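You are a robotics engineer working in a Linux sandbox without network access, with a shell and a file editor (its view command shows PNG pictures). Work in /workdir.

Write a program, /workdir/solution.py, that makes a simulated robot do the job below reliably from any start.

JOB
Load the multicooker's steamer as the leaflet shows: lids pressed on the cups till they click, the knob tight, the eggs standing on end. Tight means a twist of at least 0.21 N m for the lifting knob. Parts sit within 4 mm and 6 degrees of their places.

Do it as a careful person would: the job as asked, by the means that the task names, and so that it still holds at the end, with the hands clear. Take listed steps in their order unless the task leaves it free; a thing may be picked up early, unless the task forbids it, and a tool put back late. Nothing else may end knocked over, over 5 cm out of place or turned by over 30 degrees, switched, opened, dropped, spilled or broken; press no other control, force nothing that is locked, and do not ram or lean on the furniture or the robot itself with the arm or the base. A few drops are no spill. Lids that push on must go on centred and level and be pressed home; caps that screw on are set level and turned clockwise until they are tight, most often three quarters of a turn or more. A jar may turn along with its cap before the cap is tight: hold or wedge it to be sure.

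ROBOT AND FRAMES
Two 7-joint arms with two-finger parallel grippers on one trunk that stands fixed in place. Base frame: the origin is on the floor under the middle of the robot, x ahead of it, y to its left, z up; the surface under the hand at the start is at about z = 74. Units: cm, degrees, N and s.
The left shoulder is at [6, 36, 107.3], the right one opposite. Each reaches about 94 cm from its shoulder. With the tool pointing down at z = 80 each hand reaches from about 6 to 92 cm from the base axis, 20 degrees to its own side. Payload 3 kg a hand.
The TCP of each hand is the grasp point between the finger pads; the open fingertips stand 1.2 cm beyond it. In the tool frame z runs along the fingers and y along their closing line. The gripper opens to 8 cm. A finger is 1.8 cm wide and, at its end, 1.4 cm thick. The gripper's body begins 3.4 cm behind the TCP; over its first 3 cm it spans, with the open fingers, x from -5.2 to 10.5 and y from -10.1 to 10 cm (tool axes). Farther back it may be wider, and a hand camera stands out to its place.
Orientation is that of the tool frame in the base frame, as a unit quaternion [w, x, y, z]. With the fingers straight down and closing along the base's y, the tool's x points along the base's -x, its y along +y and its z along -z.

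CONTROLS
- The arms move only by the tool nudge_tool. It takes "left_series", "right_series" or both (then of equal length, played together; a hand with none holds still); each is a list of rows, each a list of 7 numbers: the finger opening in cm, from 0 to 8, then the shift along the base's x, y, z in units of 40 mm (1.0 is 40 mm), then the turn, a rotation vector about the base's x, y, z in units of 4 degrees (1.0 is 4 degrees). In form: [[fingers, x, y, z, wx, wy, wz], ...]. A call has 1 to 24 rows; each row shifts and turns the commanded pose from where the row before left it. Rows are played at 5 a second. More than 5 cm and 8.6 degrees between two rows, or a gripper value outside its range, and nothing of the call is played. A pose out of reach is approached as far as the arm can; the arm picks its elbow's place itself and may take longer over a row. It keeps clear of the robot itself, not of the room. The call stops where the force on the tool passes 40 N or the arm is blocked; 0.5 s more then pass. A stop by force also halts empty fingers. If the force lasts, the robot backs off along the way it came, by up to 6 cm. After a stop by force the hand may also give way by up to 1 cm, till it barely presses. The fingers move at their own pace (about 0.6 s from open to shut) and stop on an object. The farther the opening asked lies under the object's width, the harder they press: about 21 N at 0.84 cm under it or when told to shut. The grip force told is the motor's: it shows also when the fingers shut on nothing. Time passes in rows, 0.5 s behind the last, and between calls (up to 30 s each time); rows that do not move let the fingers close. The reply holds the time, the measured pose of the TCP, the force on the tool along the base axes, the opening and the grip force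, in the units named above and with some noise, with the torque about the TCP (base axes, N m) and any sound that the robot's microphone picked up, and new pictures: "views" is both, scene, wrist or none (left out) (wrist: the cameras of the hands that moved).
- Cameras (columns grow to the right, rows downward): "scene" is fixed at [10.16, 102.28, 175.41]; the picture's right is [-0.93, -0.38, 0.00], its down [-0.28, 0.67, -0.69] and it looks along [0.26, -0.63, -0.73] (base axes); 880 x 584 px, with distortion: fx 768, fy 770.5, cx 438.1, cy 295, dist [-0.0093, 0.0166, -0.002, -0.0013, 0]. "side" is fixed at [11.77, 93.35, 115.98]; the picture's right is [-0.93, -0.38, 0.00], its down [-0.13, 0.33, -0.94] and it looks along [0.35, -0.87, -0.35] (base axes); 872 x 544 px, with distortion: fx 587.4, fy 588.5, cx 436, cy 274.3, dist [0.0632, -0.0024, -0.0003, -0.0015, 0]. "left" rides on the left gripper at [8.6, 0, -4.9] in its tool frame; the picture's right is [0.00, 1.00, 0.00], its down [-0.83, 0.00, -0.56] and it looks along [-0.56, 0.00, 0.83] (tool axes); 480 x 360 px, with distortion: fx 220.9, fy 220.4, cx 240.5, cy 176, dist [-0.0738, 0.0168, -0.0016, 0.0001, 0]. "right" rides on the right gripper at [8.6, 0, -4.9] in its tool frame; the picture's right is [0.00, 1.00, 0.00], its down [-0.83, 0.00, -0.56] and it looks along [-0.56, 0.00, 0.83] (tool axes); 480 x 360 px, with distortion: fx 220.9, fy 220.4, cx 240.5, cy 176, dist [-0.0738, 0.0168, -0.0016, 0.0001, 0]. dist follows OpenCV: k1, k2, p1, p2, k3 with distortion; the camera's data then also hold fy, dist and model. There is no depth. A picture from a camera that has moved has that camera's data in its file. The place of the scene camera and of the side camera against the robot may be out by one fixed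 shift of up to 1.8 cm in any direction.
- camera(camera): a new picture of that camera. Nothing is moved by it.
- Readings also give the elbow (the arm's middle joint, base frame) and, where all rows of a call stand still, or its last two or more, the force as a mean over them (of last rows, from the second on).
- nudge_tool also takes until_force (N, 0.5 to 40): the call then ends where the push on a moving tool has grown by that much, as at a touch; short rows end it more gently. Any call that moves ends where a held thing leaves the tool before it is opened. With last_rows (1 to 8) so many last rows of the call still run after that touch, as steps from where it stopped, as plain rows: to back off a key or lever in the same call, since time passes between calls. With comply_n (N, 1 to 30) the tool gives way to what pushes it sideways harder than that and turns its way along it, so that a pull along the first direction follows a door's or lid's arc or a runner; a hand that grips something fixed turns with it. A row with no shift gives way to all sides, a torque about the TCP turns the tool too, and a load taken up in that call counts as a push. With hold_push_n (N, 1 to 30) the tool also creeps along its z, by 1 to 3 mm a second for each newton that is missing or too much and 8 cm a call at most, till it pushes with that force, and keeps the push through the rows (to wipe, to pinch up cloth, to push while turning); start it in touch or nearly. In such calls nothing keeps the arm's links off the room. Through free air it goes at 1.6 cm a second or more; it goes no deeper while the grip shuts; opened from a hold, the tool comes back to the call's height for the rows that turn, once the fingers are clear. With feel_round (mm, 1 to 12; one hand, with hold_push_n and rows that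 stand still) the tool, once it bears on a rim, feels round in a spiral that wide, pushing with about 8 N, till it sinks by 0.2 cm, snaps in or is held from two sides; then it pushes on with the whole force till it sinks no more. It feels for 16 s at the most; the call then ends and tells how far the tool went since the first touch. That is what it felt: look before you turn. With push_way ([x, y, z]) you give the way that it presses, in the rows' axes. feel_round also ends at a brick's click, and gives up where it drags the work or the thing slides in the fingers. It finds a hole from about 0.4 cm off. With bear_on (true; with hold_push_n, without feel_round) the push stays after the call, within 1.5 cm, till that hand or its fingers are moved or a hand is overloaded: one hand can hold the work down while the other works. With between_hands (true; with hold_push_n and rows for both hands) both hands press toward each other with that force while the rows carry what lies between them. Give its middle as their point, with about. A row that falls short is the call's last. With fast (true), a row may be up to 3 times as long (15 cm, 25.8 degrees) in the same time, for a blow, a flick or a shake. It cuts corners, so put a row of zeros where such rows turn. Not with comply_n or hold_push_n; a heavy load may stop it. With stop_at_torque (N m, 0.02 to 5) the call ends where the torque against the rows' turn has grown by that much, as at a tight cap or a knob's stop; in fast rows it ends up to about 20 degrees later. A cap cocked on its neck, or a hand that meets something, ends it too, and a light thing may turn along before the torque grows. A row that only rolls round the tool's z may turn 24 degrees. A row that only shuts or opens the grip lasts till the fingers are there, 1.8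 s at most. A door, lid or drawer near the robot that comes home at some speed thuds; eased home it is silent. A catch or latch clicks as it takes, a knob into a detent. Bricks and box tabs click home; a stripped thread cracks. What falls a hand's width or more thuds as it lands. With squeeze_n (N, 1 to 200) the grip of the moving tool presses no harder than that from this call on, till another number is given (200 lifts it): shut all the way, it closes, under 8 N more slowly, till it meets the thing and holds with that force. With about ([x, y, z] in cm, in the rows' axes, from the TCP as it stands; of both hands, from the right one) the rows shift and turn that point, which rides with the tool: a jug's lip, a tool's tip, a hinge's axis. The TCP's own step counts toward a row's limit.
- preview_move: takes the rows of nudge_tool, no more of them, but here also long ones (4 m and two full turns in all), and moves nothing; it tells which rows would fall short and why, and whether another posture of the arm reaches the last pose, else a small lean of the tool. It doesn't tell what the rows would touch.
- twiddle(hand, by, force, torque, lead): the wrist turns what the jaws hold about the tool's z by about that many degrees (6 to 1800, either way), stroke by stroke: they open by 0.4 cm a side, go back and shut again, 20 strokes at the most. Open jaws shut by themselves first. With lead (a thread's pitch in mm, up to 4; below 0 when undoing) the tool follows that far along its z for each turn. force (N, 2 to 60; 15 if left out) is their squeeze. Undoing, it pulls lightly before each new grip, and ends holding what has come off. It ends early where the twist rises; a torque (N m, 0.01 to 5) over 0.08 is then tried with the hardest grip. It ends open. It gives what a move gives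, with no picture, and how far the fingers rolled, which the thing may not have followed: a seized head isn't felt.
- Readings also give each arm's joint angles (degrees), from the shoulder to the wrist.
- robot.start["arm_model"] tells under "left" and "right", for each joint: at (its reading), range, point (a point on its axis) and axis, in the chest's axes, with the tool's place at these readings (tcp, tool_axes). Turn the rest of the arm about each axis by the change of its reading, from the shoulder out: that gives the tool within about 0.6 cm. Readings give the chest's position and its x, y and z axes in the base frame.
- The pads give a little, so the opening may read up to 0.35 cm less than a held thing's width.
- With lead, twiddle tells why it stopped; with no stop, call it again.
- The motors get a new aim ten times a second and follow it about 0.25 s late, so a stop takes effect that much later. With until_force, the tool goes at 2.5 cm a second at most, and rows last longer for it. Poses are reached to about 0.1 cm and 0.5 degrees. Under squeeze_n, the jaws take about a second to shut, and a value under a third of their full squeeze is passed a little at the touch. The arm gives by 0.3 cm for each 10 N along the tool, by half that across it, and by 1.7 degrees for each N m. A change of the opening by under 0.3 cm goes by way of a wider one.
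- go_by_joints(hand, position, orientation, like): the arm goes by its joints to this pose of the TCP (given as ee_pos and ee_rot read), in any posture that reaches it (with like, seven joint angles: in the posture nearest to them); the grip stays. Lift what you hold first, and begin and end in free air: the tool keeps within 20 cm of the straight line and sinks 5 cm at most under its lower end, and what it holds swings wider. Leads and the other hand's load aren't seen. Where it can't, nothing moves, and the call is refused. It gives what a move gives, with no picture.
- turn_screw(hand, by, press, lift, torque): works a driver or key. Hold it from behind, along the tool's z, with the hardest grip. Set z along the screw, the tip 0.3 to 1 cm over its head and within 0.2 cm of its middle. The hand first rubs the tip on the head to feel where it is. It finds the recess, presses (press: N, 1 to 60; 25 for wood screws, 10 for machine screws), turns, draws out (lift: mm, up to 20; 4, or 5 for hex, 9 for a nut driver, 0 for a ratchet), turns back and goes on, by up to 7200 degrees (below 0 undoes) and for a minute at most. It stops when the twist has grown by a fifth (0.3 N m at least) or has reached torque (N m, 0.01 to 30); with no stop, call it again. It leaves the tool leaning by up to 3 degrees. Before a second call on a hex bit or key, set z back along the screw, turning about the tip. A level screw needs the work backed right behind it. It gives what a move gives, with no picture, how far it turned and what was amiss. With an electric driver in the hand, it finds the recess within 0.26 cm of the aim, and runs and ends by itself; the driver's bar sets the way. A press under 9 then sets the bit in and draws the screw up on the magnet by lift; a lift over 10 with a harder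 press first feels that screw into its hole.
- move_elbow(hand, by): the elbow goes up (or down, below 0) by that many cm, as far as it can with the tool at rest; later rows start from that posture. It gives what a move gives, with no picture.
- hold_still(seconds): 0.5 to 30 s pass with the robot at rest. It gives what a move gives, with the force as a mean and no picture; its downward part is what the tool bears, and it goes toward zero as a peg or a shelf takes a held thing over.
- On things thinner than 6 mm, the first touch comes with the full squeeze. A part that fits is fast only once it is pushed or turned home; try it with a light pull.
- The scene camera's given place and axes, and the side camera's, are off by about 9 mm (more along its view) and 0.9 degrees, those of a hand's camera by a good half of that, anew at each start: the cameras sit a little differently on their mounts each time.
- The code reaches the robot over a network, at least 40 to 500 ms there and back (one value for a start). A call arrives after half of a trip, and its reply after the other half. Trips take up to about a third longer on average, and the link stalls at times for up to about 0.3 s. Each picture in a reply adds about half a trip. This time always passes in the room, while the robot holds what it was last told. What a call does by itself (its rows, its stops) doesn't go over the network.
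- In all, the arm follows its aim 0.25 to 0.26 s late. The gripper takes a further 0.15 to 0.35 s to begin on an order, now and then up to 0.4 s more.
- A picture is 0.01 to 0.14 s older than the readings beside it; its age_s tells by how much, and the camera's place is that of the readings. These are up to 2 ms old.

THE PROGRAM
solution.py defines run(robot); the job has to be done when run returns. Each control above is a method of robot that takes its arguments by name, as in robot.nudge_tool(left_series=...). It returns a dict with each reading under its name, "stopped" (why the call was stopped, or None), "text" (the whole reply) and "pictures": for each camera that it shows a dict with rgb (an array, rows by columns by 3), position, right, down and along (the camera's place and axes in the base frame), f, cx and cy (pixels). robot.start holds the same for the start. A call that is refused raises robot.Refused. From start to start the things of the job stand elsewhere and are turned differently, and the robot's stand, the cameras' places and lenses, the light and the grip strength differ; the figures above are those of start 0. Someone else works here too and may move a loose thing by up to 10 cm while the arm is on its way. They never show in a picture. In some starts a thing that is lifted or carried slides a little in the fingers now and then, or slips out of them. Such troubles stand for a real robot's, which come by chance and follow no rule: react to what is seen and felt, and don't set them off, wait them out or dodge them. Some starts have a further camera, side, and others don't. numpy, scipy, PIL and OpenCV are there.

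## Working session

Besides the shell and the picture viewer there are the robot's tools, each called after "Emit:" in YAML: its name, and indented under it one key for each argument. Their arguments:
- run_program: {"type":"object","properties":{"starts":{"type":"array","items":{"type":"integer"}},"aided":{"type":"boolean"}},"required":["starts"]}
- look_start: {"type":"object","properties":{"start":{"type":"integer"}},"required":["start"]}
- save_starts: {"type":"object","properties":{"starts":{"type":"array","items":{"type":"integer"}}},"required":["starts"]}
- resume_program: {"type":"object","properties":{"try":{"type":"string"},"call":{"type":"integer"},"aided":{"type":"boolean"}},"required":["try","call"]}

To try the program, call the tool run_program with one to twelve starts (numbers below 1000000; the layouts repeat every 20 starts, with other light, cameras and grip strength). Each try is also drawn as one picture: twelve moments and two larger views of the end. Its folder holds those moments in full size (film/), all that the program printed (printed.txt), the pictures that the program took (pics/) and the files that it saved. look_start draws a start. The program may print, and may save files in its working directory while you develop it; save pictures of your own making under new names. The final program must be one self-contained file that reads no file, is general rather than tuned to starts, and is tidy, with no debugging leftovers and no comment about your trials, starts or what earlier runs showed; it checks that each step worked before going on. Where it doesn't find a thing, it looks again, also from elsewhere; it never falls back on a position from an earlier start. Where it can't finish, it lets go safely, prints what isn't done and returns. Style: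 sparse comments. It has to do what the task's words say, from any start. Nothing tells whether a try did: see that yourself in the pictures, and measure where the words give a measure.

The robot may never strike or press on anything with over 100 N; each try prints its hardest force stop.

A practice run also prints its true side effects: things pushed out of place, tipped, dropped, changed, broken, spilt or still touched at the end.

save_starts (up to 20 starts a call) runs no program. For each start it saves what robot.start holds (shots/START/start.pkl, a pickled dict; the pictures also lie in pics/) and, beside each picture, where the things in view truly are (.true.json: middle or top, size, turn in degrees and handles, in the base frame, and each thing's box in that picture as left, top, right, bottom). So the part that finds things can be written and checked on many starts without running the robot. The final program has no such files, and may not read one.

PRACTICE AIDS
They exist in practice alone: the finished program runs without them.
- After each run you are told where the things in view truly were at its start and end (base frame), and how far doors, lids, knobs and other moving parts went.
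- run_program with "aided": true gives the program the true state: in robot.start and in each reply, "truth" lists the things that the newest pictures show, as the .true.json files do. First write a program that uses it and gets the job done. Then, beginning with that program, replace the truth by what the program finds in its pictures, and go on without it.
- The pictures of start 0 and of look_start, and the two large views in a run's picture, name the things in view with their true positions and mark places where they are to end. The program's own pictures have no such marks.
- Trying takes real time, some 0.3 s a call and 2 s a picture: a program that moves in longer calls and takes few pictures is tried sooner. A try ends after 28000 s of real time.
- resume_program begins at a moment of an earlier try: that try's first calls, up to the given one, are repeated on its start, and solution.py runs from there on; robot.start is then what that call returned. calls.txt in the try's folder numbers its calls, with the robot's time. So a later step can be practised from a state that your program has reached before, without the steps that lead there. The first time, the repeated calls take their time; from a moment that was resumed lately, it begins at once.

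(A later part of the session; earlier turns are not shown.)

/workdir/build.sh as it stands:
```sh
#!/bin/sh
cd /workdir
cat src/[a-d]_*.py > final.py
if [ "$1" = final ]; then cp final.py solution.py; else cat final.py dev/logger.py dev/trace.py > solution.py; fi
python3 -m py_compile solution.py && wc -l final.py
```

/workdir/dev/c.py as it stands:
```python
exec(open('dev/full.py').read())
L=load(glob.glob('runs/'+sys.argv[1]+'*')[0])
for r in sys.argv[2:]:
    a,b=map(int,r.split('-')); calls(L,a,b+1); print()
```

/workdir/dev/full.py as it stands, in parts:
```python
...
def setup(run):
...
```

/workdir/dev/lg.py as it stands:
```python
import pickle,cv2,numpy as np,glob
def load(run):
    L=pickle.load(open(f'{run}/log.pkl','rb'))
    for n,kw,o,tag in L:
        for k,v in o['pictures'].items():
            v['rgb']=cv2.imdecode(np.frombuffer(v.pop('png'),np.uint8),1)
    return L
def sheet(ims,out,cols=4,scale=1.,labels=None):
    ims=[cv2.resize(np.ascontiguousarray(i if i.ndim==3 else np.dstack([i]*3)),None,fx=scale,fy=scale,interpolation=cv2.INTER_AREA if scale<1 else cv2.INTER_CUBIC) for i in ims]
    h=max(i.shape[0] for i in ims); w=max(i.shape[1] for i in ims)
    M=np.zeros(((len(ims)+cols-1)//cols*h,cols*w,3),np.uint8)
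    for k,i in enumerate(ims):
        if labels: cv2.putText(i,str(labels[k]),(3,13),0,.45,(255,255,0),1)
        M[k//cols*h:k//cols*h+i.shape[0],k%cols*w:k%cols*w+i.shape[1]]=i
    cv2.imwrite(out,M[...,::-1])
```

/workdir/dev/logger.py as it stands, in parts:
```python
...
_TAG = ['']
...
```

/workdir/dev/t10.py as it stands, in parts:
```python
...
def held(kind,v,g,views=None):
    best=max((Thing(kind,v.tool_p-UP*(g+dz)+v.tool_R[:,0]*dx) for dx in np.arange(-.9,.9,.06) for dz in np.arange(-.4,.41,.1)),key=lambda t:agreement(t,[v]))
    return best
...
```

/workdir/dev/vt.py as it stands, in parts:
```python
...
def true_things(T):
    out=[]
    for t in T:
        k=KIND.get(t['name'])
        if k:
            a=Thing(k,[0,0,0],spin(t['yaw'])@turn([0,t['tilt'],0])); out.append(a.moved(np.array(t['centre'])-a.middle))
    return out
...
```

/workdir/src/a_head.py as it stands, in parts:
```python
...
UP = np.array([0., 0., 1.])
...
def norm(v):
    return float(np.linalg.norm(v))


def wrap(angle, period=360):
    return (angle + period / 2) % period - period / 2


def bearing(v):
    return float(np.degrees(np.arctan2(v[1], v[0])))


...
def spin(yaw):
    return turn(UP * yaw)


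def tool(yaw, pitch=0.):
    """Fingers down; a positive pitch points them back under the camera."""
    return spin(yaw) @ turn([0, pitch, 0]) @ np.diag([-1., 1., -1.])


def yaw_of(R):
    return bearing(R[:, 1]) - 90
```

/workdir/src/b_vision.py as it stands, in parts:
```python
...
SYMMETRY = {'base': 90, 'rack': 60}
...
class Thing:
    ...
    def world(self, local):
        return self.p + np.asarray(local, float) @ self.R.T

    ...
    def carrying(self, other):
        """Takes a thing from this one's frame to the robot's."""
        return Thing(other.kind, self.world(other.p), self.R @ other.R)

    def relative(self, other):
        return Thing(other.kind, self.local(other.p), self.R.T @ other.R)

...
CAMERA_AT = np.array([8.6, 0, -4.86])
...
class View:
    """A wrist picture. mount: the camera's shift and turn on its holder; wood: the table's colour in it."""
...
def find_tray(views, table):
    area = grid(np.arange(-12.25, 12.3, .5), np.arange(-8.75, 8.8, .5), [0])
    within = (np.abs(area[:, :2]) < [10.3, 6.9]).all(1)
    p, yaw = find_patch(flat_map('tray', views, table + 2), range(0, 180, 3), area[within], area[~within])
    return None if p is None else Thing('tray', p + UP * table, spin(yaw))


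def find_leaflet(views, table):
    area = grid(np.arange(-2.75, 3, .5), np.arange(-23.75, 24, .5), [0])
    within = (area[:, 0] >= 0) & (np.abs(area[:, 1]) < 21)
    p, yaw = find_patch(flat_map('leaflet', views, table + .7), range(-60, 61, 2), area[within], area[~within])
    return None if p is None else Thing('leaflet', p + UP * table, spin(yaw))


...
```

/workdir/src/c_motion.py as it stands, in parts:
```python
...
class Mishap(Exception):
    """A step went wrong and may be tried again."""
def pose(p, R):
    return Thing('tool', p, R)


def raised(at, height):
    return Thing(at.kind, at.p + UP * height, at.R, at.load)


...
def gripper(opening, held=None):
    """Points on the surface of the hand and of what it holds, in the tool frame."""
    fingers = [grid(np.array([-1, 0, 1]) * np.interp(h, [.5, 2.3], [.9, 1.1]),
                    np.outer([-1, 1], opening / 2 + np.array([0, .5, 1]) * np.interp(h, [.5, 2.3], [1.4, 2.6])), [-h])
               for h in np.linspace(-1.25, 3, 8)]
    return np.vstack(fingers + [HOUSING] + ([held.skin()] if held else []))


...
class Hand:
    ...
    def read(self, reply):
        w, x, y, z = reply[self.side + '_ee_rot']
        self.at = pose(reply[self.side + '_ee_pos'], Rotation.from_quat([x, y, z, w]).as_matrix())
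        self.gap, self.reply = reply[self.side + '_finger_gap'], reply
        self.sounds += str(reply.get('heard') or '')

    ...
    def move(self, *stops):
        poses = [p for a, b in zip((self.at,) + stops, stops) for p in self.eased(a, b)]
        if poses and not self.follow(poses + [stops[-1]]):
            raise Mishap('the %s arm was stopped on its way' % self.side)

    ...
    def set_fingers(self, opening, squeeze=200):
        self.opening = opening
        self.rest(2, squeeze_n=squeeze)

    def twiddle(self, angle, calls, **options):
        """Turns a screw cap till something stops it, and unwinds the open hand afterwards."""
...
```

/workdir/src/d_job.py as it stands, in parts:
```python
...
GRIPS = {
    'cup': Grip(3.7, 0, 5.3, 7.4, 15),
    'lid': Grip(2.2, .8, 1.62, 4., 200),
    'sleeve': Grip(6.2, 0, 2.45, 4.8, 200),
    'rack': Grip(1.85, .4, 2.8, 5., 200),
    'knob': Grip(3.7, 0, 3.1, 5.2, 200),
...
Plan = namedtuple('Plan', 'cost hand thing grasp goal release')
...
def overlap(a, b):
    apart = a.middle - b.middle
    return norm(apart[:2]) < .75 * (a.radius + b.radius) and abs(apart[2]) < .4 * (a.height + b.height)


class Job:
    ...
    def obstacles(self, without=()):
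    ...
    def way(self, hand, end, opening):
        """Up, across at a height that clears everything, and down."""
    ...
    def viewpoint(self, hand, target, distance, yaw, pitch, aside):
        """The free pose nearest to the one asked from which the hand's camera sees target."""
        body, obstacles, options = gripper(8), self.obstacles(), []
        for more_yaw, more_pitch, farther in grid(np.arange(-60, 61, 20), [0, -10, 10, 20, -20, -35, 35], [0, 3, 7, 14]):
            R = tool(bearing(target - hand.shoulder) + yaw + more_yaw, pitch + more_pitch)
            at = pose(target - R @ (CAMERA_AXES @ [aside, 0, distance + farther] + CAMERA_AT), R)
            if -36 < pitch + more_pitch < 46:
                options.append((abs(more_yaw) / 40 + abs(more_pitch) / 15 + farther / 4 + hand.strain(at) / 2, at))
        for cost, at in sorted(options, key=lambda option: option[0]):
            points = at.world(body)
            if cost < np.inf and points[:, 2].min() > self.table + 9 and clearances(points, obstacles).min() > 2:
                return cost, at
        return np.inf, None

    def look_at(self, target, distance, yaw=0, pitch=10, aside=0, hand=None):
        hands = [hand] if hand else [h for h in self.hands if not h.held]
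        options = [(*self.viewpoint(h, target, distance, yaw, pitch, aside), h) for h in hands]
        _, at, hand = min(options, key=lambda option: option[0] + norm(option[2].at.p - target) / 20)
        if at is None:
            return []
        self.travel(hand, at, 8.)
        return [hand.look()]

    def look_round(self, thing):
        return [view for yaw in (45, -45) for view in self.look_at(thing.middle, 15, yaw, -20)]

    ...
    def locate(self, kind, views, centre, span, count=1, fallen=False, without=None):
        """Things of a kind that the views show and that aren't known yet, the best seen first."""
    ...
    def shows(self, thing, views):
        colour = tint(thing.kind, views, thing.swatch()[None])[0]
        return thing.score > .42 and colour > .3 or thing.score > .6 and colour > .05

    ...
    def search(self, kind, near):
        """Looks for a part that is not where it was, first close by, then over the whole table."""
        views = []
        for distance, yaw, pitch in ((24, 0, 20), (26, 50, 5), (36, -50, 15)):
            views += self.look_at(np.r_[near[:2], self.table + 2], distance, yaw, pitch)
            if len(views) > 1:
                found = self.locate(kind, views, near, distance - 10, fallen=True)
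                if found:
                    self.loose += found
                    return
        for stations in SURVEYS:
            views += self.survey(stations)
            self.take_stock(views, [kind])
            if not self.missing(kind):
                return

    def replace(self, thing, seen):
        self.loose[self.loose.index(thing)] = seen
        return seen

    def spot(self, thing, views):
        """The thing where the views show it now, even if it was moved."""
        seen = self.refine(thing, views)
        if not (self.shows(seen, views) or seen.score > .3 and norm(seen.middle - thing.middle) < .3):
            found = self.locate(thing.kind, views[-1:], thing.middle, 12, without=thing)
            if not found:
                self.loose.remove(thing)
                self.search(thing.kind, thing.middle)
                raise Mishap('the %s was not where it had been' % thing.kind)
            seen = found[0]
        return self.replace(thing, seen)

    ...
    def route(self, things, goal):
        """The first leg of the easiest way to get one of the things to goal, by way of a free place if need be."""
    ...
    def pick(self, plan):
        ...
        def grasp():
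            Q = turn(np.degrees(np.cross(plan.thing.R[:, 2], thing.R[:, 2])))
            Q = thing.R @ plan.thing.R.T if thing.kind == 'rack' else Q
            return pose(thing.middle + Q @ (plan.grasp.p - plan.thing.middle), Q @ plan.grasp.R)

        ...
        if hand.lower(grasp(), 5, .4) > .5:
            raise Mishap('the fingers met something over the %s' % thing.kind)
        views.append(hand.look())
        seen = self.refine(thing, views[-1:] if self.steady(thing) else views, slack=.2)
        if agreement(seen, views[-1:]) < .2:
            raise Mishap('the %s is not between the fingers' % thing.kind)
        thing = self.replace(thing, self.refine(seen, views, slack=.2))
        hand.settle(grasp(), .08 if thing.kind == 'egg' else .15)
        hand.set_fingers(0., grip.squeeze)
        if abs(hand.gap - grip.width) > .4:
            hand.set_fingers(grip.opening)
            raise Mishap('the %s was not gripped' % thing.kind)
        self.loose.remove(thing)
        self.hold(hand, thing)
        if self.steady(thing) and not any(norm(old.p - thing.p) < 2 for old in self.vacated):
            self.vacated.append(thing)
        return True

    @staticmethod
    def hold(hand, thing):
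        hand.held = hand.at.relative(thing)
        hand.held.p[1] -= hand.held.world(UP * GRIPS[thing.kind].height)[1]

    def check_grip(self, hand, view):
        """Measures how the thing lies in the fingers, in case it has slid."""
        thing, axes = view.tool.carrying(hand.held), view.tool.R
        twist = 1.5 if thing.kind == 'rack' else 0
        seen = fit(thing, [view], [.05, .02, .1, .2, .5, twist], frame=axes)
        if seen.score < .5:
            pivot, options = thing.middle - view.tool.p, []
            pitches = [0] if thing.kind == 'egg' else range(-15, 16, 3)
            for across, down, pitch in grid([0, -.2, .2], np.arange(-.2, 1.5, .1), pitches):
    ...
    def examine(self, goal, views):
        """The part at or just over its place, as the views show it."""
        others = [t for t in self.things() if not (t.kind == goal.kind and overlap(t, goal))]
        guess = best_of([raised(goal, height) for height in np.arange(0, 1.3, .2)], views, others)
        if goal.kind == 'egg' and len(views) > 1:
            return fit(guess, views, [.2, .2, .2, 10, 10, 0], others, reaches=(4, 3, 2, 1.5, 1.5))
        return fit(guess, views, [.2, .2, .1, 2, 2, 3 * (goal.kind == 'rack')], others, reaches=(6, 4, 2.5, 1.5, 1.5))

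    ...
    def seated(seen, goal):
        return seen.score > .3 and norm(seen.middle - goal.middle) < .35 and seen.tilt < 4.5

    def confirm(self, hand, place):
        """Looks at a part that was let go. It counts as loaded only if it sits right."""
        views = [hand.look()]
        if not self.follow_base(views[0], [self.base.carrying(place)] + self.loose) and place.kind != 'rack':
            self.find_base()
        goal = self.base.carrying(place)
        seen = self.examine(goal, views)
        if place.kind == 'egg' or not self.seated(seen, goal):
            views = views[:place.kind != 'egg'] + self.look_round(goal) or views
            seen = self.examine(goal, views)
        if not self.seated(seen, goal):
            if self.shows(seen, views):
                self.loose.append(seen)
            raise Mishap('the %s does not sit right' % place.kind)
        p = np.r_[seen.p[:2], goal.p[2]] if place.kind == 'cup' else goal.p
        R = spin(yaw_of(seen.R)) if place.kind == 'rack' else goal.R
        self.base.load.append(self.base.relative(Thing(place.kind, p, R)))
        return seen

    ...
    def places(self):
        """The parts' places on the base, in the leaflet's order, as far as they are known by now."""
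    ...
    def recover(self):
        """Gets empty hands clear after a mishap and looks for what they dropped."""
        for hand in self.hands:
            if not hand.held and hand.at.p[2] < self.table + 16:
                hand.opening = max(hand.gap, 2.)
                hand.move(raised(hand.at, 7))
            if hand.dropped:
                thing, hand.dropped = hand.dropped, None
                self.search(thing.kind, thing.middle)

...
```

```bash
cd /workdir && python3 - <<'EOF'
s=open('/workdir/src/d_job.py').read()
def rep(a,b):
    global s
    assert s.count(a)==1,(s.count(a),a)
    s=s.replace(a,b)
rep("""            views = views[:place.kind != 'egg'] + self.look_round(goal) or views
""","""            views += self.look_round(goal)
""")
rep("""                self.loose.append(seen)
            raise Mishap('the %s does not sit right'""","""                self.loose.append(seen)
            else:
                self.search(place.kind, goal.p)
            raise Mishap('the %s does not sit right'""")
rep("""        body, obstacles, options = gripper(8), self.obstacles(), []""","""        body, obstacles, options = gripper(8, hand.held), self.obstacles(), []""")
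rep("""        hands = [hand] if hand else [h for h in self.hands if not h.held]
""","""        hand = hand or next((h for h in self.hands if h.held and h.held.kind != 'rack'), None)
        hands = [hand] if hand else [h for h in self.hands if not h.held]
""")
rep("""                found = self.locate(kind, views, near, distance - 10, fallen=True)
                if found:
                    self.loose += found
                    return
""","""                found = self.locate(kind, views, near, distance - 10, fallen=True)
                found += [self.examine(self.base.carrying(place), views) for place in self.places() if place.kind == kind]
                found = [thing for thing in found if self.shows(thing, views)]
                if found:
                    return self.loose.append(max(found, key=lambda thing: thing.score))
""")
rep("""                hand.opening = max(hand.gap, 2.)
                hand.move(raised(hand.at, 7))""","""                hand.set_fingers(hand.opening or min(hand.gap + .8, 8.))
                hand.move(raised(hand.at, 7))""")
rep("""        hand.set_fingers(0., grip.squeeze)
        if abs(hand.gap - grip.width) > .4:""","""        if thing.kind == 'knob' and overlap(thing, Thing('knob', self.base.world(UP * 10.4))):
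            hand.twiddle(-1080, 3)
        hand.set_fingers(0., grip.squeeze)
        if abs(hand.gap - grip.width) > .4:""")
rep("""            goal = self.base.carrying(place)
            plan = self.route(things, goal)
""","""            goal = self.base.carrying(place)
            for thing in things:
                if self.seated(thing, goal) and place.kind not in ('lid', 'knob'):
                    self.loose.remove(thing)
                    return self.base.load.append(self.base.relative(thing) if place.kind == 'rack' else place)
            plan = self.route(things, goal)
""")
rep("""        self.loose.remove(thing)
        self.hold(hand, thing)
""","""        self.loose.remove(thing)
        hand.held = hand.at.relative(thing)
        hand.held.p[1] -= hand.held.world(UP * grip.height)[1]
""")
rep("""    @staticmethod
    def hold(hand, thing):
        hand.held = hand.at.relative(thing)
        hand.held.p[1] -= hand.held.world(UP * GRIPS[thing.kind].height)[1]

""","")
open('/workdir/src/d_job.py','w').write(s)
EOF
cat > dev/trace.py <<'EOF'


import time as _time, copy as _copy
np.set_printoptions(precision=2, suppress=True, linewidth=170)
_out = open('trace.txt', 'w')
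def _say(*a):
    print(*a, file=_out, flush=True)
def _v(p): return '[' + ' '.join('%.2f' % a for a in p) + ']'
def _s(x):
    if isinstance(x, Plan): return 'Plan(%.1f %s %s grasp%s release%s)' % (x.cost, x.hand.side, x.thing.kind, _s(x.grasp), _s(x.release))
    if isinstance(x, Thing):
        if x.kind == 'tool': return '<%.0f %.0f %.0f y%.0f p%.0f>' % (*x.p, wrap(yaw_of(x.R)), np.degrees(np.arcsin(np.clip(x.R[2, 0], -1, 1))))
        return '%s%s%s%s%s' % (x.kind, _v(x.p), ' t%.1f' % x.tilt if x.tilt > .05 else '', ' y%.1f' % wrap(yaw_of(x.R)) if x.kind in SYMMETRY else '', ' s%.2f' % x.score if x.score else '')
    if isinstance(x, Hand): return x.side
    if isinstance(x, View): return 'v'
    if isinstance(x, (list, tuple)): return '[' + ', '.join(_s(a) for a in x) + ']'
    if isinstance(x, float): return '%.2f' % x
    return str(x) if not callable(x) else 'f'
_depth = [0]
_R = [None]
_states = {}
_n = lambda: len(_R[0].log) - 1
def _wrap(cls, name, post=None, pre=None):
    f = getattr(cls, name)
    def g(self, *a, **k):
        t0 = _time.process_time(); _TAG[0] = name; d = _depth[0]
        if pre: _say(' ' * d + '%d %s %s' % (_n(), name, pre(self, a)))
        _depth[0] += 1
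        try:
            r = f(self, *a, **k)
        except Exception as e:
            if not getattr(e, 'told', 0): _say(' ' * d + '%d %s RAISED %r' % (_n(), name, e)); e.told = 1
            raise
        finally:
            _depth[0] = d
        t = _time.process_time() - t0
        if post: _say(' ' * d + '%d %s -> %s%s' % (_n(), name, post(self, a, r), ' cpu%.0f' % t if t > 3 else ''))
        return r
    setattr(cls, name, g)
def _truth(thing):
    N = {'base': 'steamer base', 'cup': 'pudding cup', 'sleeve': 'spacer sleeve', 'rack': 'egg rack', 'egg': 'brown egg', 'lid': 'cup lid', 'knob': 'lifting knob'}
    for n, kw, o, tag in _R[0].log[::-1][:6]:
        T = [t for t in o.get('truth') or [] if t['name'] == N[thing.kind] and norm(thing.middle - t['centre']) < 2.5]
        if T:
            t = min(T, key=lambda t: norm(thing.middle - t['centre']))
            return ' ERR%s T%s%s' % (_v(thing.middle - t['centre']), t['tilt'], ' y%.1f' % wrap(yaw_of(thing.R) - t['yaw'], 60) if thing.kind in SYMMETRY else '')
    return ''
def _keep(s, a):
    H = [{k: v for k, v in vars(h).items() if k not in ('robot', 'reply')} for h in s.hands]
    _states[_n()] = _pickle.dumps(({k: v for k, v in vars(s).items() if k not in ('robot', 'hands')}, H)) if 0 else _plain(({k: v for k, v in vars(s).items() if k not in ('robot', 'hands')}, H))
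    _pickle.dump(_states, open('states.pkl', 'wb'))
    return '%s %.0fs' % (a[0].kind, s.hands[0].reply['clock'] if s.hands[0].reply['clock'] > s.hands[1].reply['clock'] else s.hands[1].reply['clock'])
def _plain(x):
    if isinstance(x, Thing): return {'THING': (x.kind, x.p.copy(), x.R.copy(), _plain(x.load), x.score)}
    if isinstance(x, dict): return {k: _plain(v) for k, v in x.items()}
    if isinstance(x, (list, tuple)): return [_plain(v) for v in x]
    return _copy.copy(x)
def _unplain(x):
    if isinstance(x, dict) and 'THING' in x:
        k, p, R, load, score = x['THING']; t = Thing(k, p, R, _unplain(load)); t.score = score; return t
    if isinstance(x, dict): return {k: _unplain(v) for k, v in x.items()}
    if isinstance(x, list): return [_unplain(v) for v in x]
    return x
def _restore(job, state):
    J, H = _unplain(state); vars(job).update(J)
    for h, d in zip(job.hands, H): vars(h).update(d)
_wrap(Job, 'install', pre=_keep)
for _m in ('search', 'find_base', 'set_down', 'review', 'finish', 'abandon'): _wrap(Job, _m, pre=lambda s, a: _s(a)[1:-1])
_wrap(Job, 'calibrate', lambda s, a, r: 'None %s%s %s %s' % (_s(s.base), _truth(s.base), s.hands[0].mount, s.hands[1].mount))
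_wrap(Job, 'locate', lambda s, a, r: '%s x%d %s' % (a[0], len(r), _s(r[-1]) + _truth(r[-1]) if r else ''))
_wrap(Job, 'route', lambda s, a, r: _s(r))
_wrap(Job, 'spot', lambda s, a, r: _s(r) + _truth(r))
_wrap(Job, 'pick', lambda s, a, r: '%s gap %.2f' % (r and _s(a[0].hand.held), a[0].hand.gap))
_wrap(Job, 'check_grip', lambda s, a, r: _s(a[0].held) + _truth(a[0].load()))
_wrap(Job, 'follow_base', lambda s, a, r: '%s s%.2f%s' % (r, s.base.score, _truth(s.base)))
for _m in ('seat', 'press_lid', 'slide_on', 'screw_on'):
    _wrap(Job, _m, lambda s, a, r: '%s off%s %s M%.2f' % (r, _v(a[0].at.p - a[1].p), a[0].sounds[-8:], a[0].reply[a[0].side + '_moment'][2]))
_wrap(Job, 'examine', lambda s, a, r: '%dv %s off%s%s' % (len(a[1]), _s(r), _v(r.middle - a[0].middle), _truth(r)))
_wrap(Hand, 'feel_round', lambda s, a, r: s.reply['stopped'])
_wrap(Hand, 'twiddle', lambda s, a, r: [(o['stopped'], o.get('fingers rolled')) for n, kw, o, t in _R[0].log[-8:] if n == 'twiddle'])
_oldinit = Job.__init__
def _init(self, robot):
    _R[0] = robot; _oldinit(self, robot)
Job.__init__ = _init
EOF
sed -i "s/calibrate\\\\(\\\\) -> None/calibrate(?:\\\\(\\\\))? -> None/" dev/full.py; grep -n "re.search" dev/full.py; ./build.sh
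cat > dev/t20.py <<'EOF'
exec(open('dev/full.py').read())
L,job,view=setup('runs/017_start2')
T=true_things(L[4][2]['truth']+L[2][2]['truth']+L[6][2]['truth'])
job.base=Thing('base',[49.6,5.9,74],spin(90))
for t in T:
    if t.kind!='base' and not any(overlap(t,u) for u in job.loose):
        job.loose.append(Thing(t.kind,[*t.p[:2],74.67 if t.kind=='egg' else 74],t.R))
job.loose.append(Thing('knob',[34.9,-27,74])); job.loose.append(Thing('lid',[42.6,-23.1,74]))
V=[View(o,h.side,h.mount,h.wood) for n,kw,o,tg in L[1:8] if len(o['pictures'])==2 for h in job.hands]
job.tray,job.leaflet=find_tray(V,74),find_leaflet(V,74); print(job.tray.p,job.leaflet.p,len(job.loose))
job.park=lambda h:None
while job.places():
    place=job.places()[0]; t0=time.time()
    p=job.route([t for t in job.loose if t.kind==place.kind],job.base.carrying(place))
    print(place.kind,p.hand.side,round(p.cost,1),p.grasp.p,round(wrap(yaw_of(p.grasp.R))),round(wrap(yaw_of(p.release.R))),round(np.degrees(np.arcsin(p.grasp.R[2,0]))),'%.1fs'%(time.time()-t0))
    job.loose.remove(p.thing); job.base.load.append(place)
    if place.kind=='egg':
        for yaw in (45,-45):
            g=job.base.carrying(place); c,at=job.viewpoint(p.hand,g.middle,15,yaw,-20,0); e=at.world(CAMERA_AT)-g.middle
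            print('    ',round(c,1),round(norm(e),1),round(bearing(e)),round(np.degrees(np.arcsin(e[2]/norm(e)))),end='')
        print()
h=job.hands[0]; t0=time.time(); print([w.p for w in job.way(h,pose([40,-20,85],tool(-40)),6)],time.time()-t0)
EOF
python3 dev/t20.py
```

```text
14:    m=re.search(r'calibrate(?:\(\))? -> None.*\[([^\[\]]*)\] \[([^\[\]]*)\]',t)
1374 final.py
[ 59. -22.  74.] [75.  8. 74.] 17
cup left 0.4 [40.8 47.6 77.7] 10 -60 0 0.5s
cup right 0.8 [33.5  7.9 77.7] 60 70 0 0.6s
cup right 2.9 [33.  20.3 77.7] 70 110 0 0.5s
cup right 4.7 [31.9 32.6 77.7] 80 80 0 0.4s
lid left 2.6 [29.3 -3.8 76.2] -70 -70 0 1.2s
lid right 2.8 [ 42.6 -23.1  76.2] 30 70 0 0.8s
lid right 3.1 [40.7 -9.5 76.2] 50 110 0 0.6s
lid left 3.6 [ 32.3 -16.2  76.2] -70 -110 0 0.3s
sleeve left 2.1 [52.  19.3 80.2] -30 -40 0 0.3s
rack left 1.4 [57.5  38.9  75.85] 6 -45 0 0.1s
knob left 1.9 [ 34.9 -27.   77.7] -80 -40 0 0.0s
egg right 3.8 [ 65.7  -25.9   78.07] -10 60 0 3.4s
     0.9 18.0 -92 36     0.7 15.0 -162 36
egg right 4.4 [ 59.8  -29.4   78.07] -50 120 0 2.9s
     0.2 15.0 -87 36     1.1 15.0 163 36
egg left 4.3 [ 58.7  -14.2   78.07] -100 -60 0 2.6s
     0.6 15.0 171 36     0.8 18.0 101 36
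egg right 4.8 [ 62.2  -20.1   78.07] 20 0 -8 1.8s
     0.9 18.0 -85 36     0.3 15.0 -175 36
egg right 4.4 [ 52.9  -17.7   78.07] -20 60 -8 1.3s
     0.1 15.0 -96 36     0.6 15.0 -166 36
egg right 11.2 [ 56.3  -23.5   78.07] 20 30 0 0.5s
     0.1 15.0 -90 36     0.2 15.0 -180 36
[array([ 55.53,  17.57, 106.87]), array([ 40.  , -20.  ,  92.55]), array([ 40., -20.,  85.])] 0.019978761672973633
```

Emit:
run_program:
  starts: [0,1,10,12]
  aided: true

```text
start 0: the program ran to its end; ended at 1216 s after 435 calls; force stops 0; side effects: none; picture: runs/019_start0/film.png
truly, at the start (base frame, cm): steamer base middle [49.8, 4.0, 79.7], turned -41.0 degrees; pudding cup middle [29.7, 19.4, 76.1], turned 39.0 degrees; pudding cup middle [35.5, 52.2, 76.1], turned -6.0 degrees; pudding cup middle [32.2, 40.8, 76.1], turned 28.0 degrees; pudding cup middle [37.2, 30.2, 76.1], turned -125.0 degrees; spacer sleeve middle [54.5, 47.0, 77.4], turned 78.0 degrees; egg rack middle [52.5, 33.6, 75.0], turned -91.0 degrees; brown egg middle [45.6, -18.7, 77.5], turned -91.0 degrees; brown egg middle [45.5, -25.5, 77.5], turned -91.0 degrees; brown egg middle [45.4, -32.3, 77.5], turned -91.0 degrees; brown egg middle [52.4, -18.8, 77.5], turned -91.0 degrees; brown egg middle [52.3, -25.6, 77.5], turned -91.0 degrees; brown egg middle [52.2, -32.4, 77.5], turned -91.0 degrees; cup lid middle [26.5, -12.5, 75.1], turned -19.0 degrees; cup lid middle [28.9, -22.5, 75.1], turned -120.0 degrees; cup lid middle [29.5, 4.5, 75.1], turned 147.0 degrees
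truly, at the end (base frame, cm): steamer base middle [49.8, 4.0, 79.7], turned -41.0 degrees; pudding cup middle [50.1, -1.5, 76.5], turned 18.0 degrees; pudding cup middle [49.5, 9.6, 76.5], turned -91.0 degrees; pudding cup middle [44.2, 3.7, 76.5], turned -113.0 degrees; pudding cup middle [55.3, 4.4, 76.5], turned -136.0 degrees; spacer sleeve middle [49.8, 4.0, 79.0], turned 36.0 degrees; egg rack middle [49.8, 4.0, 83.4], turned -101.0 degrees; brown egg middle [51.0, 10.2, 84.2], turned -55.0 degrees; brown egg middle [45.1, 8.1, 84.2], turned 78.0 degrees; brown egg middle [54.4, -0.1, 84.2], turned -21.0 degrees; brown egg middle [55.7, 6.0, 84.2], turned -81.0 degrees; brown egg middle [43.9, 2.0, 84.2], turned -92.0 degrees; brown egg middle [48.6, -2.1, 84.2], turned -92.0 degrees; cup lid middle [50.1, -1.5, 79.2], turned 0.0 degrees; cup lid middle [44.2, 3.7, 79.2], turned -71.0 degrees; cup lid middle [55.3, 4.4, 79.2], turned -175.0 degrees
Trying again: the cup is not between the fingers.
Trying again: the egg does not sit right.
Trying again: the egg is not between the fingers.
Trying again: the egg slipped out of the fingers.
Trying again: the egg does not sit right.
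Not done: knob not tight.

start 1: the program ran to its end; ended at 1219 s after 458 calls; force stops 0; side effects: none; picture: runs/019_start1/film.png
truly, at the start (base frame, cm): steamer base middle [51.7, 8.8, 79.7], turned -85.0 degrees; pudding cup middle [35.8, 18.8, 76.1], turned 156.0 degrees; pudding cup middle [35.7, 53.8, 76.1], turned 92.0 degrees; pudding cup middle [35.6, 35.6, 76.1], turned 29.0 degrees; pudding cup middle [37.7, 44.7, 76.1], turned -102.0 degrees; spacer sleeve middle [25.9, 34.1, 77.4], turned -28.0 degrees; egg rack middle [55.4, 35.5, 75.0], turned 139.0 degrees; brown egg middle [52.2, -7.8, 77.5], turned -102.0 degrees; brown egg middle [50.9, -14.5, 77.5], turned -102.0 degrees; brown egg middle [49.5, -21.1, 77.5], turned -102.0 degrees; brown egg middle [58.9, -9.2, 77.5], turned -102.0 degrees; brown egg middle [57.5, -15.9, 77.5], turned -102.0 degrees; brown egg middle [56.2, -22.5, 77.5], turned -102.0 degrees; cup lid middle [29.9, -6.7, 75.1], turned -103.0 degrees; cup lid middle [29.3, -18.4, 75.1], turned -109.0 degrees; cup lid middle [33.6, 5.7, 75.1], turned 4.0 degrees
truly, at the end (base frame, cm): steamer base middle [51.7, 8.8, 79.7], turned -84.0 degrees; pudding cup middle [56.1, 5.3, 76.5], turned 132.0 degrees; pudding cup middle [55.2, 13.1, 76.5], turned -53.0 degrees; pudding cup middle [47.3, 12.3, 76.5], turned 124.0 degrees; pudding cup middle [48.1, 4.4, 76.5], turned -105.0 degrees; spacer sleeve middle [51.7, 8.8, 79.0], turned -52.0 degrees; egg rack middle [51.7, 8.8, 83.4], turned 96.0 degrees; brown egg middle [46.7, 5.2, 84.2], turned -126.0 degrees; brown egg middle [46.1, 11.4, 84.2], turned -152.0 degrees; brown egg middle [56.7, 12.5, 84.2], turned -67.0 degrees; brown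 egg middle [52.3, 2.7, 84.2], turned 174.0 degrees; brown egg middle [57.4, 6.2, 84.2], turned -101.0 degrees; brown egg middle [51.1, 15.0, 84.2], turned -46.0 degrees; cup lid middle [55.2, 13.1, 79.2], turned -88.0 degrees; cup lid middle [47.3, 12.3, 79.2], turned -34.0 degrees; cup lid middle [56.1, 5.3, 79.2], turned 0.0 degrees
Trying again: the egg does not sit right.
Trying again: the right arm fell short.
Trying again: the egg does not sit right.
Not done: knob not tight.

start 10: the program ran to its end; ended at 1169 s after 443 calls; force stops 0; side effects: none; picture: runs/019_start10/film.png
truly, at the start (base frame, cm): steamer base middle [70.9, 12.7, 79.7], turned 17.0 degrees; pudding cup middle [42.5, 11.5, 76.1], turned 168.0 degrees; pudding cup middle [53.1, 47.6, 76.1], turned 140.0 degrees; pudding cup middle [47.3, 21.2, 76.1], turned -90.0 degrees; pudding cup middle [43.1, 32.1, 76.1], turned -179.0 degrees; spacer sleeve middle [52.6, 39.4, 77.4], turned -174.0 degrees; egg rack middle [77.5, 36.8, 75.0], turned 86.0 degrees; brown egg middle [66.3, -12.4, 77.5], turned -100.0 degrees; brown egg middle [65.1, -19.1, 77.5], turned -100.0 degrees; brown egg middle [63.9, -25.8, 77.5], turned -100.0 degrees; brown egg middle [73.0, -13.6, 77.5], turned -100.0 degrees; brown egg middle [71.8, -20.3, 77.5], turned -100.0 degrees; brown egg middle [65.5, -43.2, 76.2], turned -78.0 degrees; cup lid middle [41.3, -1.7, 75.1], turned 50.0 degrees; cup lid middle [42.8, -12.8, 75.1], turned -75.0 degrees; cup lid middle [50.8, -3.3, 75.1], turned 135.0 degrees
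truly, at the end (base frame, cm): steamer base middle [65.2, 16.3, 79.7], turned 17.0 degrees; pudding cup middle [67.8, 21.2, 76.5], turned 127.0 degrees; pudding cup middle [60.2, 18.9, 76.5], turned 28.0 degrees; pudding cup middle [70.2, 13.8, 76.5], turned -113.0 degrees; pudding cup middle [62.6, 11.3, 76.5], turned -141.0 degrees; spacer sleeve middle [65.2, 16.3, 79.0], turned 166.0 degrees; egg rack middle [65.2, 16.3, 83.4], turned 78.0 degrees; brown egg middle [71.1, 18.2, 84.2], turned -61.0 degrees; brown egg middle [66.5, 22.4, 84.2], turned -122.0 degrees; brown egg middle [63.9, -25.8, 77.5], turned -100.0 degrees; brown egg middle [73.0, -13.7, 77.5], turned -100.0 degrees; brown egg middle [71.8, -20.3, 77.5], turned -100.0 degrees; brown egg middle [48.5, 21.7, 76.1], turned -57.0 degrees; cup lid middle [70.2, 13.8, 79.2], turned 59.0 degrees; cup lid middle [62.6, 11.3, 79.2], turned -106.0 degrees; cup lid middle [67.8, 21.2, 79.2], turned -136.0 degrees
Trying again: the knob slipped out of the fingers.
Trying again: the egg did not go into its place.
Trying again: the egg did not go into its place.
Trying again: the egg did not go into its place.
Trying again: the egg did not go into its place.
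Trying again: the egg did not go into its place.
Trying again: the egg did not go into its place.
Trying again: the egg did not go into its place.
Trying again: the egg did not go into its place.
Trying again: the egg did not go into its place.
Trying again: the egg did not go into its place.
Trying again: the egg did not go into its place.
Trying again: the egg did not go into its place.
Trying again: the egg did not go into its place.
Trying again: the egg did not go into its place.
Giving up: the egg could not be put in its place.
Not done: 4 egg(s) not in place, knob not tight.

start 12: the program ran to its end; ended at 1570 s after 547 calls; force stops 0; side effects: st egg4 broken; picture: runs/019_start12/film.png
truly, at the start (base frame, cm): steamer base middle [76.6, 14.5, 79.7], turned -160.0 degrees; pudding cup middle [60.1, 55.6, 76.1], turned -14.0 degrees; pudding cup middle [61.7, 43.3, 76.1], turned -169.0 degrees; pudding cup middle [58.9, 24.5, 76.1], turned -3.0 degrees; pudding cup middle [66.3, 34.3, 76.1], turned -81.0 degrees; spacer sleeve middle [57.9, 13.0, 77.4], turned -171.0 degrees; egg rack middle [82.6, 41.8, 75.0], turned 168.0 degrees; brown egg middle [73.8, -2.6, 77.5], turned -94.0 degrees; brown egg middle [73.3, -9.4, 77.5], turned -94.0 degrees; brown egg middle [72.8, -16.2, 77.5], turned -94.0 degrees; brown egg middle [80.6, -3.1, 77.5], turned -94.0 degrees; brown egg middle [80.1, -9.9, 77.5], turned -94.0 degrees; brown egg middle [65.4, -30.2, 76.8], turned 116.0 degrees; cup lid middle [53.8, -1.4, 75.1], turned 179.0 degrees; cup lid middle [53.0, -11.4, 75.1], turned -110.0 degrees; cup lid middle [62.7, -2.0, 75.1], turned 172.0 degrees
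truly, at the end (base frame, cm): steamer base middle [76.6, 14.5, 79.7], turned -160.0 degrees; pudding cup middle [81.6, 12.2, 76.5], turned -47.0 degrees; pudding cup middle [74.2, 9.5, 76.5], turned -141.0 degrees; pudding cup middle [71.5, 17.0, 76.5], turned 47.0 degrees; pudding cup middle [79.0, 19.6, 76.5], turned -151.0 degrees; spacer sleeve middle [76.5, 14.5, 79.0], turned -170.0 degrees; egg rack middle [76.5, 14.6, 83.4], turned 140.0 degrees; brown egg middle [82.4, 16.7, 84.2], turned -155.0 degrees; brown egg middle [77.6, 20.6, 84.2], turned -124.0 degrees; brown egg middle [81.3, 10.5, 84.2], turned -167.0 degrees; brown egg middle [75.5, 8.5, 84.2], turned -103.0 degrees; brown egg middle [-829.6, 1109.0, -5997.4], turned -95.0 degrees; brown egg middle [71.8, 18.5, 84.2], turned 95.0 degrees; cup lid middle [81.6, 12.2, 79.2], turned -154.0 degrees; cup lid middle [71.5, 17.0, 79.2], turned -110.0 degrees; cup lid middle [79.0, 19.6, 79.2], turned -98.0 degrees
Trying again: the rack slipped out of the fingers.
Trying again: the egg does not sit right.
Trying again: the egg does not sit right.
Trying again: the egg does not sit right.
Trying again: the egg slipped out of the fingers.
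Trying again: the egg does not sit right.
Trying again: no way was found to move the egg.
Trying again: no way was found to move the egg.
Trying again: no way was found to move the egg.
Trying again: no way was found to move the egg.
Trying again: no way was found to move the egg.
Trying again: no way was found to move the egg.
Trying again: no way was found to move the egg.
Trying again: no way was found to move the egg.
Trying again: no way was found to move the egg.
Trying again: no way was found to move the egg.
Trying again: no way was found to move the egg.
Trying again: no way was found to move the egg.
Trying again: no way was found to move the egg.
Trying again: no way was found to move the egg.
Giving up: the egg could not be put in its place.
Not done: 1 egg(s) not in place, knob not tight.
```

```bash
cd /workdir; ls -l --time-style=full-iso runs/019*/log.pkl | awk '{print $7,$9}'
```

```text
19:33:25.742643985 runs/019_start0/log.pkl
19:34:11.990643985 runs/019_start1/log.pkl
19:34:01.246643985 runs/019_start10/log.pkl
19:41:26.830643985 runs/019_start12/log.pkl
```

```bash
cd /workdir; cat > dev/tr.sh <<'EOF'
#!/bin/sh
# compact trace: dev/tr.sh run [from-call] [to-call] [exclude-regex]
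sed -E 's/ -> / /; s/^ +//; s/0\.([0-9])/.\1/g; s/([1-9])\.([0-9][0-9])/\1.\2/g' /dev/null; sed -E 's/ -> / /; s/^ +//; s/([[ s-])0\./\1./g' /workdir/runs/$1*/trace.txt | awk -v a=${2:-0} -v b=${3:-99999} '$1>=a && $1<=b' | grep -vE "${4:-follow_base True}" | cut -c1-170
EOF
grep -h -E "screw_on|twiddle" runs/019*/trace.txt | cut -c1-250; python3 dev/c.py 019_start0 $(grep screw_on runs/019_start0/trace.txt | awk '{print $1-8"-"$1}') | sed -E 's/  +/ /g' | cut -c1-220; python3 - <<'EOF'
import pickle
L=pickle.load(open('/workdir/runs/019_start0/log.pkl','rb'))
for k,(n,kw,o,t) in enumerate(L):
    if t in('screw_on','twiddle') and n!='preview_move' : print(k,n,o['left_moment'],o['right_moment'],list(kw)[-1],[x for x in o if 'mean' in x or 'torque' in x or 'twist' in x])
EOF
```

```text
  227 twiddle -> [(None, 1000.0), (None, 940.0), ('the twist at the wrist rose to the torque asked for', 249.0)]
  233 twiddle -> [('the twist at the wrist rose to the torque asked for', 2.0)]
  239 twiddle -> [('the twist at the wrist rose to the torque asked for', 2.0)]
 242 screw_on -> True off[-0.03 -0.12 0.13] snap M-0.07
  235 twiddle -> [(None, 1040.0), (None, 900.0), ('the twist at the wrist rose to the torque asked for', 235.0)]
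  241 twiddle -> [('the twist at the wrist rose to the torque asked for', 1.0)]
  247 twiddle -> [('the twist at the wrist rose to the torque asked for', 2.0)]
 250 screw_on -> True off[-0.13 -0.34 0.14] snap M-0.16
  259 twiddle -> [(None, 1080.0), (None, 930.0), ('the twist at the wrist rose to the torque asked for', 364.0)]
  265 twiddle -> [('the twist at the wrist rose to the torque asked for', 1.0)]
  271 twiddle -> [('the twist at the wrist rose to the torque asked for', 2.0)]
 274 screw_on -> True off[0.02 0.01 0.57] snap M-0.08
  233 twiddle -> [(None, 1080.0), (None, 920.0), ('the twist at the wrist rose to the torque asked for', 379.0)]
  239 twiddle -> [('the twist at the wrist rose to the torque asked for', 1.0)]
  245 twiddle -> [('the twist at the wrist rose to the torque asked for', 1.0)]
 248 screw_on -> True off[0.06 -0.12 0.58] snap M-0.04
234 729s nudge r 2 g0.0 [0. 0. 0.] {'squeeze_n': 200} -> [49.81 4.02 88.26] y47.3 gap 3.1 F [ 0.02 -0.04 0.32] 
235 730s nudge r 12 g0.0 [0. 0. 0.] {'stop_at_torque': 0.26} -> [49.81 4.02 88.26] y46.8 gap 3.1 F [ 0.1 -0.1 0.6] stopped in row 3 (right hand): the torque grew by the amount 
236 732s nudge r 3 g0.0 [0. 0. 0.] {} -> [49.81 4.02 88.26] y46.8 gap 3.1 F [ 0.14 0.26 -0.15] 
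237 745s twidd r 1 g0.0 [0 0 0] {'by': 1080, 'force': 15, 'lead': 1.0, 'torque': 0.26} -> [49.83 4.02 88.26] y40.0 gap 4.82 F [ 0.03 0.02 -0.02] the twist at the wrist rose to the torque asked for 
238 746s nudge r 1 g4.8 [0. 0. 0.] {} -> [49.83 4.02 88.26] y40.0 gap 4.82 F [-0.1 0.04 -0.35] 
239 747s nudge r 2 g4.8 [0. 0. 0.] {} -> [49.82 4.03 88.26] y46.9 gap 4.82 F [-0.1 0. -0.4] 
240 749s nudge r 2 g0.0 [0. 0. 0.] {'squeeze_n': 200} -> [49.82 4.02 88.26] y46.9 gap 3.09 F [-0.23 0.1 -0.07] 
241 750s nudge r 12 g0.0 [0. 0. 0.] {'stop_at_torque': 0.26} -> [49.83 4.03 88.26] y46.2 gap 3.09 F [-0.6 1. 0.9] stopped in row 3 (right hand): the torque grew by the amount 
242 751s nudge r 3 g0.0 [0. 0. 0.] {} -> [49.83 4.03 88.26] y46.3 gap 3.09 F [ 0.13 0.11 -0.12] 

222 nudge_tool [0.02, 0.01, -0.01] [0.01, 0.01, -0.03] until_force []
223 twiddle [0.04, 0.03, -0.01] [0.01, 0.02, -0.05] torque ['left_mean force', 'right_mean force']
224 twiddle [0.01, 0.03, 0.0] [-0.04, 0.03, -0.01] torque ['left_mean force', 'right_mean force']
225 twiddle [0.0, 0.02, -0.01] [0.02, -0.01, 0.02] torque ['left_mean force', 'right_mean force']
226 nudge_tool [0.0, -0.01, -0.02] [0.01, 0.0, 0.0] right_series ['left_mean force', 'right_mean force']
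227 nudge_tool [0.01, 0.01, -0.01] [0.01, 0.02, 0.0] right_series []
228 nudge_tool [0.02, 0.02, 0.01] [0.02, -0.02, 0.01] squeeze_n ['left_mean force', 'right_mean force']
229 nudge_tool [0.03, 0.0, 0.0] [0.0, 0.02, -0.21] stop_at_torque []
230 nudge_tool [0.0, 0.0, -0.01] [0.05, -0.01, -0.12] right_series ['left_mean force', 'right_mean force']
231 twiddle [-0.01, 0.0, -0.01] [-0.02, -0.01, 0.0] torque ['left_mean force', 'right_mean force']
232 nudge_tool [0.0, -0.03, 0.02] [0.0, 0.05, 0.0] right_series ['left_mean force', 'right_mean force']
233 nudge_tool [-0.02, -0.02, 0.01] [-0.03, 0.04, 0.02] right_series []
234 nudge_tool [0.01, 0.0, -0.01] [-0.02, 0.01, -0.01] squeeze_n ['left_mean force', 'right_mean force']
235 nudge_tool [-0.01, 0.04, -0.03] [0.0, 0.01, -0.05] stop_at_torque []
236 nudge_tool [-0.02, -0.02, 0.02] [0.02, 0.01, -0.05] right_series ['left_mean force', 'right_mean force']
237 twiddle [0.0, 0.0, -0.01] [-0.04, 0.02, -0.02] torque ['left_mean force', 'right_mean force']
238 nudge_tool [0.04, 0.01, 0.03] [-0.01, 0.02, -0.03] right_series ['left_mean force', 'right_mean force']
239 nudge_tool [0.01, 0.0, -0.01] [0.01, -0.03, 0.01] right_series []
240 nudge_tool [0.02, 0.0, -0.03] [0.04, -0.06, 0.03] squeeze_n ['left_mean force', 'right_mean force']
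241 nudge_tool [-0.01, 0.0, 0.01] [0.04, 0.02, -0.21] stop_at_torque []
242 nudge_tool [-0.03, 0.01, -0.02] [-0.02, -0.01, -0.07] right_series ['left_mean force', 'right_mean force']
243 nudge_tool [0.0, -0.04, -0.02] [-0.01, 0.01, -0.02] squeeze_n ['left_mean force', 'right_mean force']
244 nudge_tool [0.01, 0.0, 0.04] [0.01, 0.0, 0.03] right_series []
245 nudge_tool [0.01, 0.0, -0.01] [0.02, 0.0, 0.03] views ['left_mean force', 'right_mean force']
```

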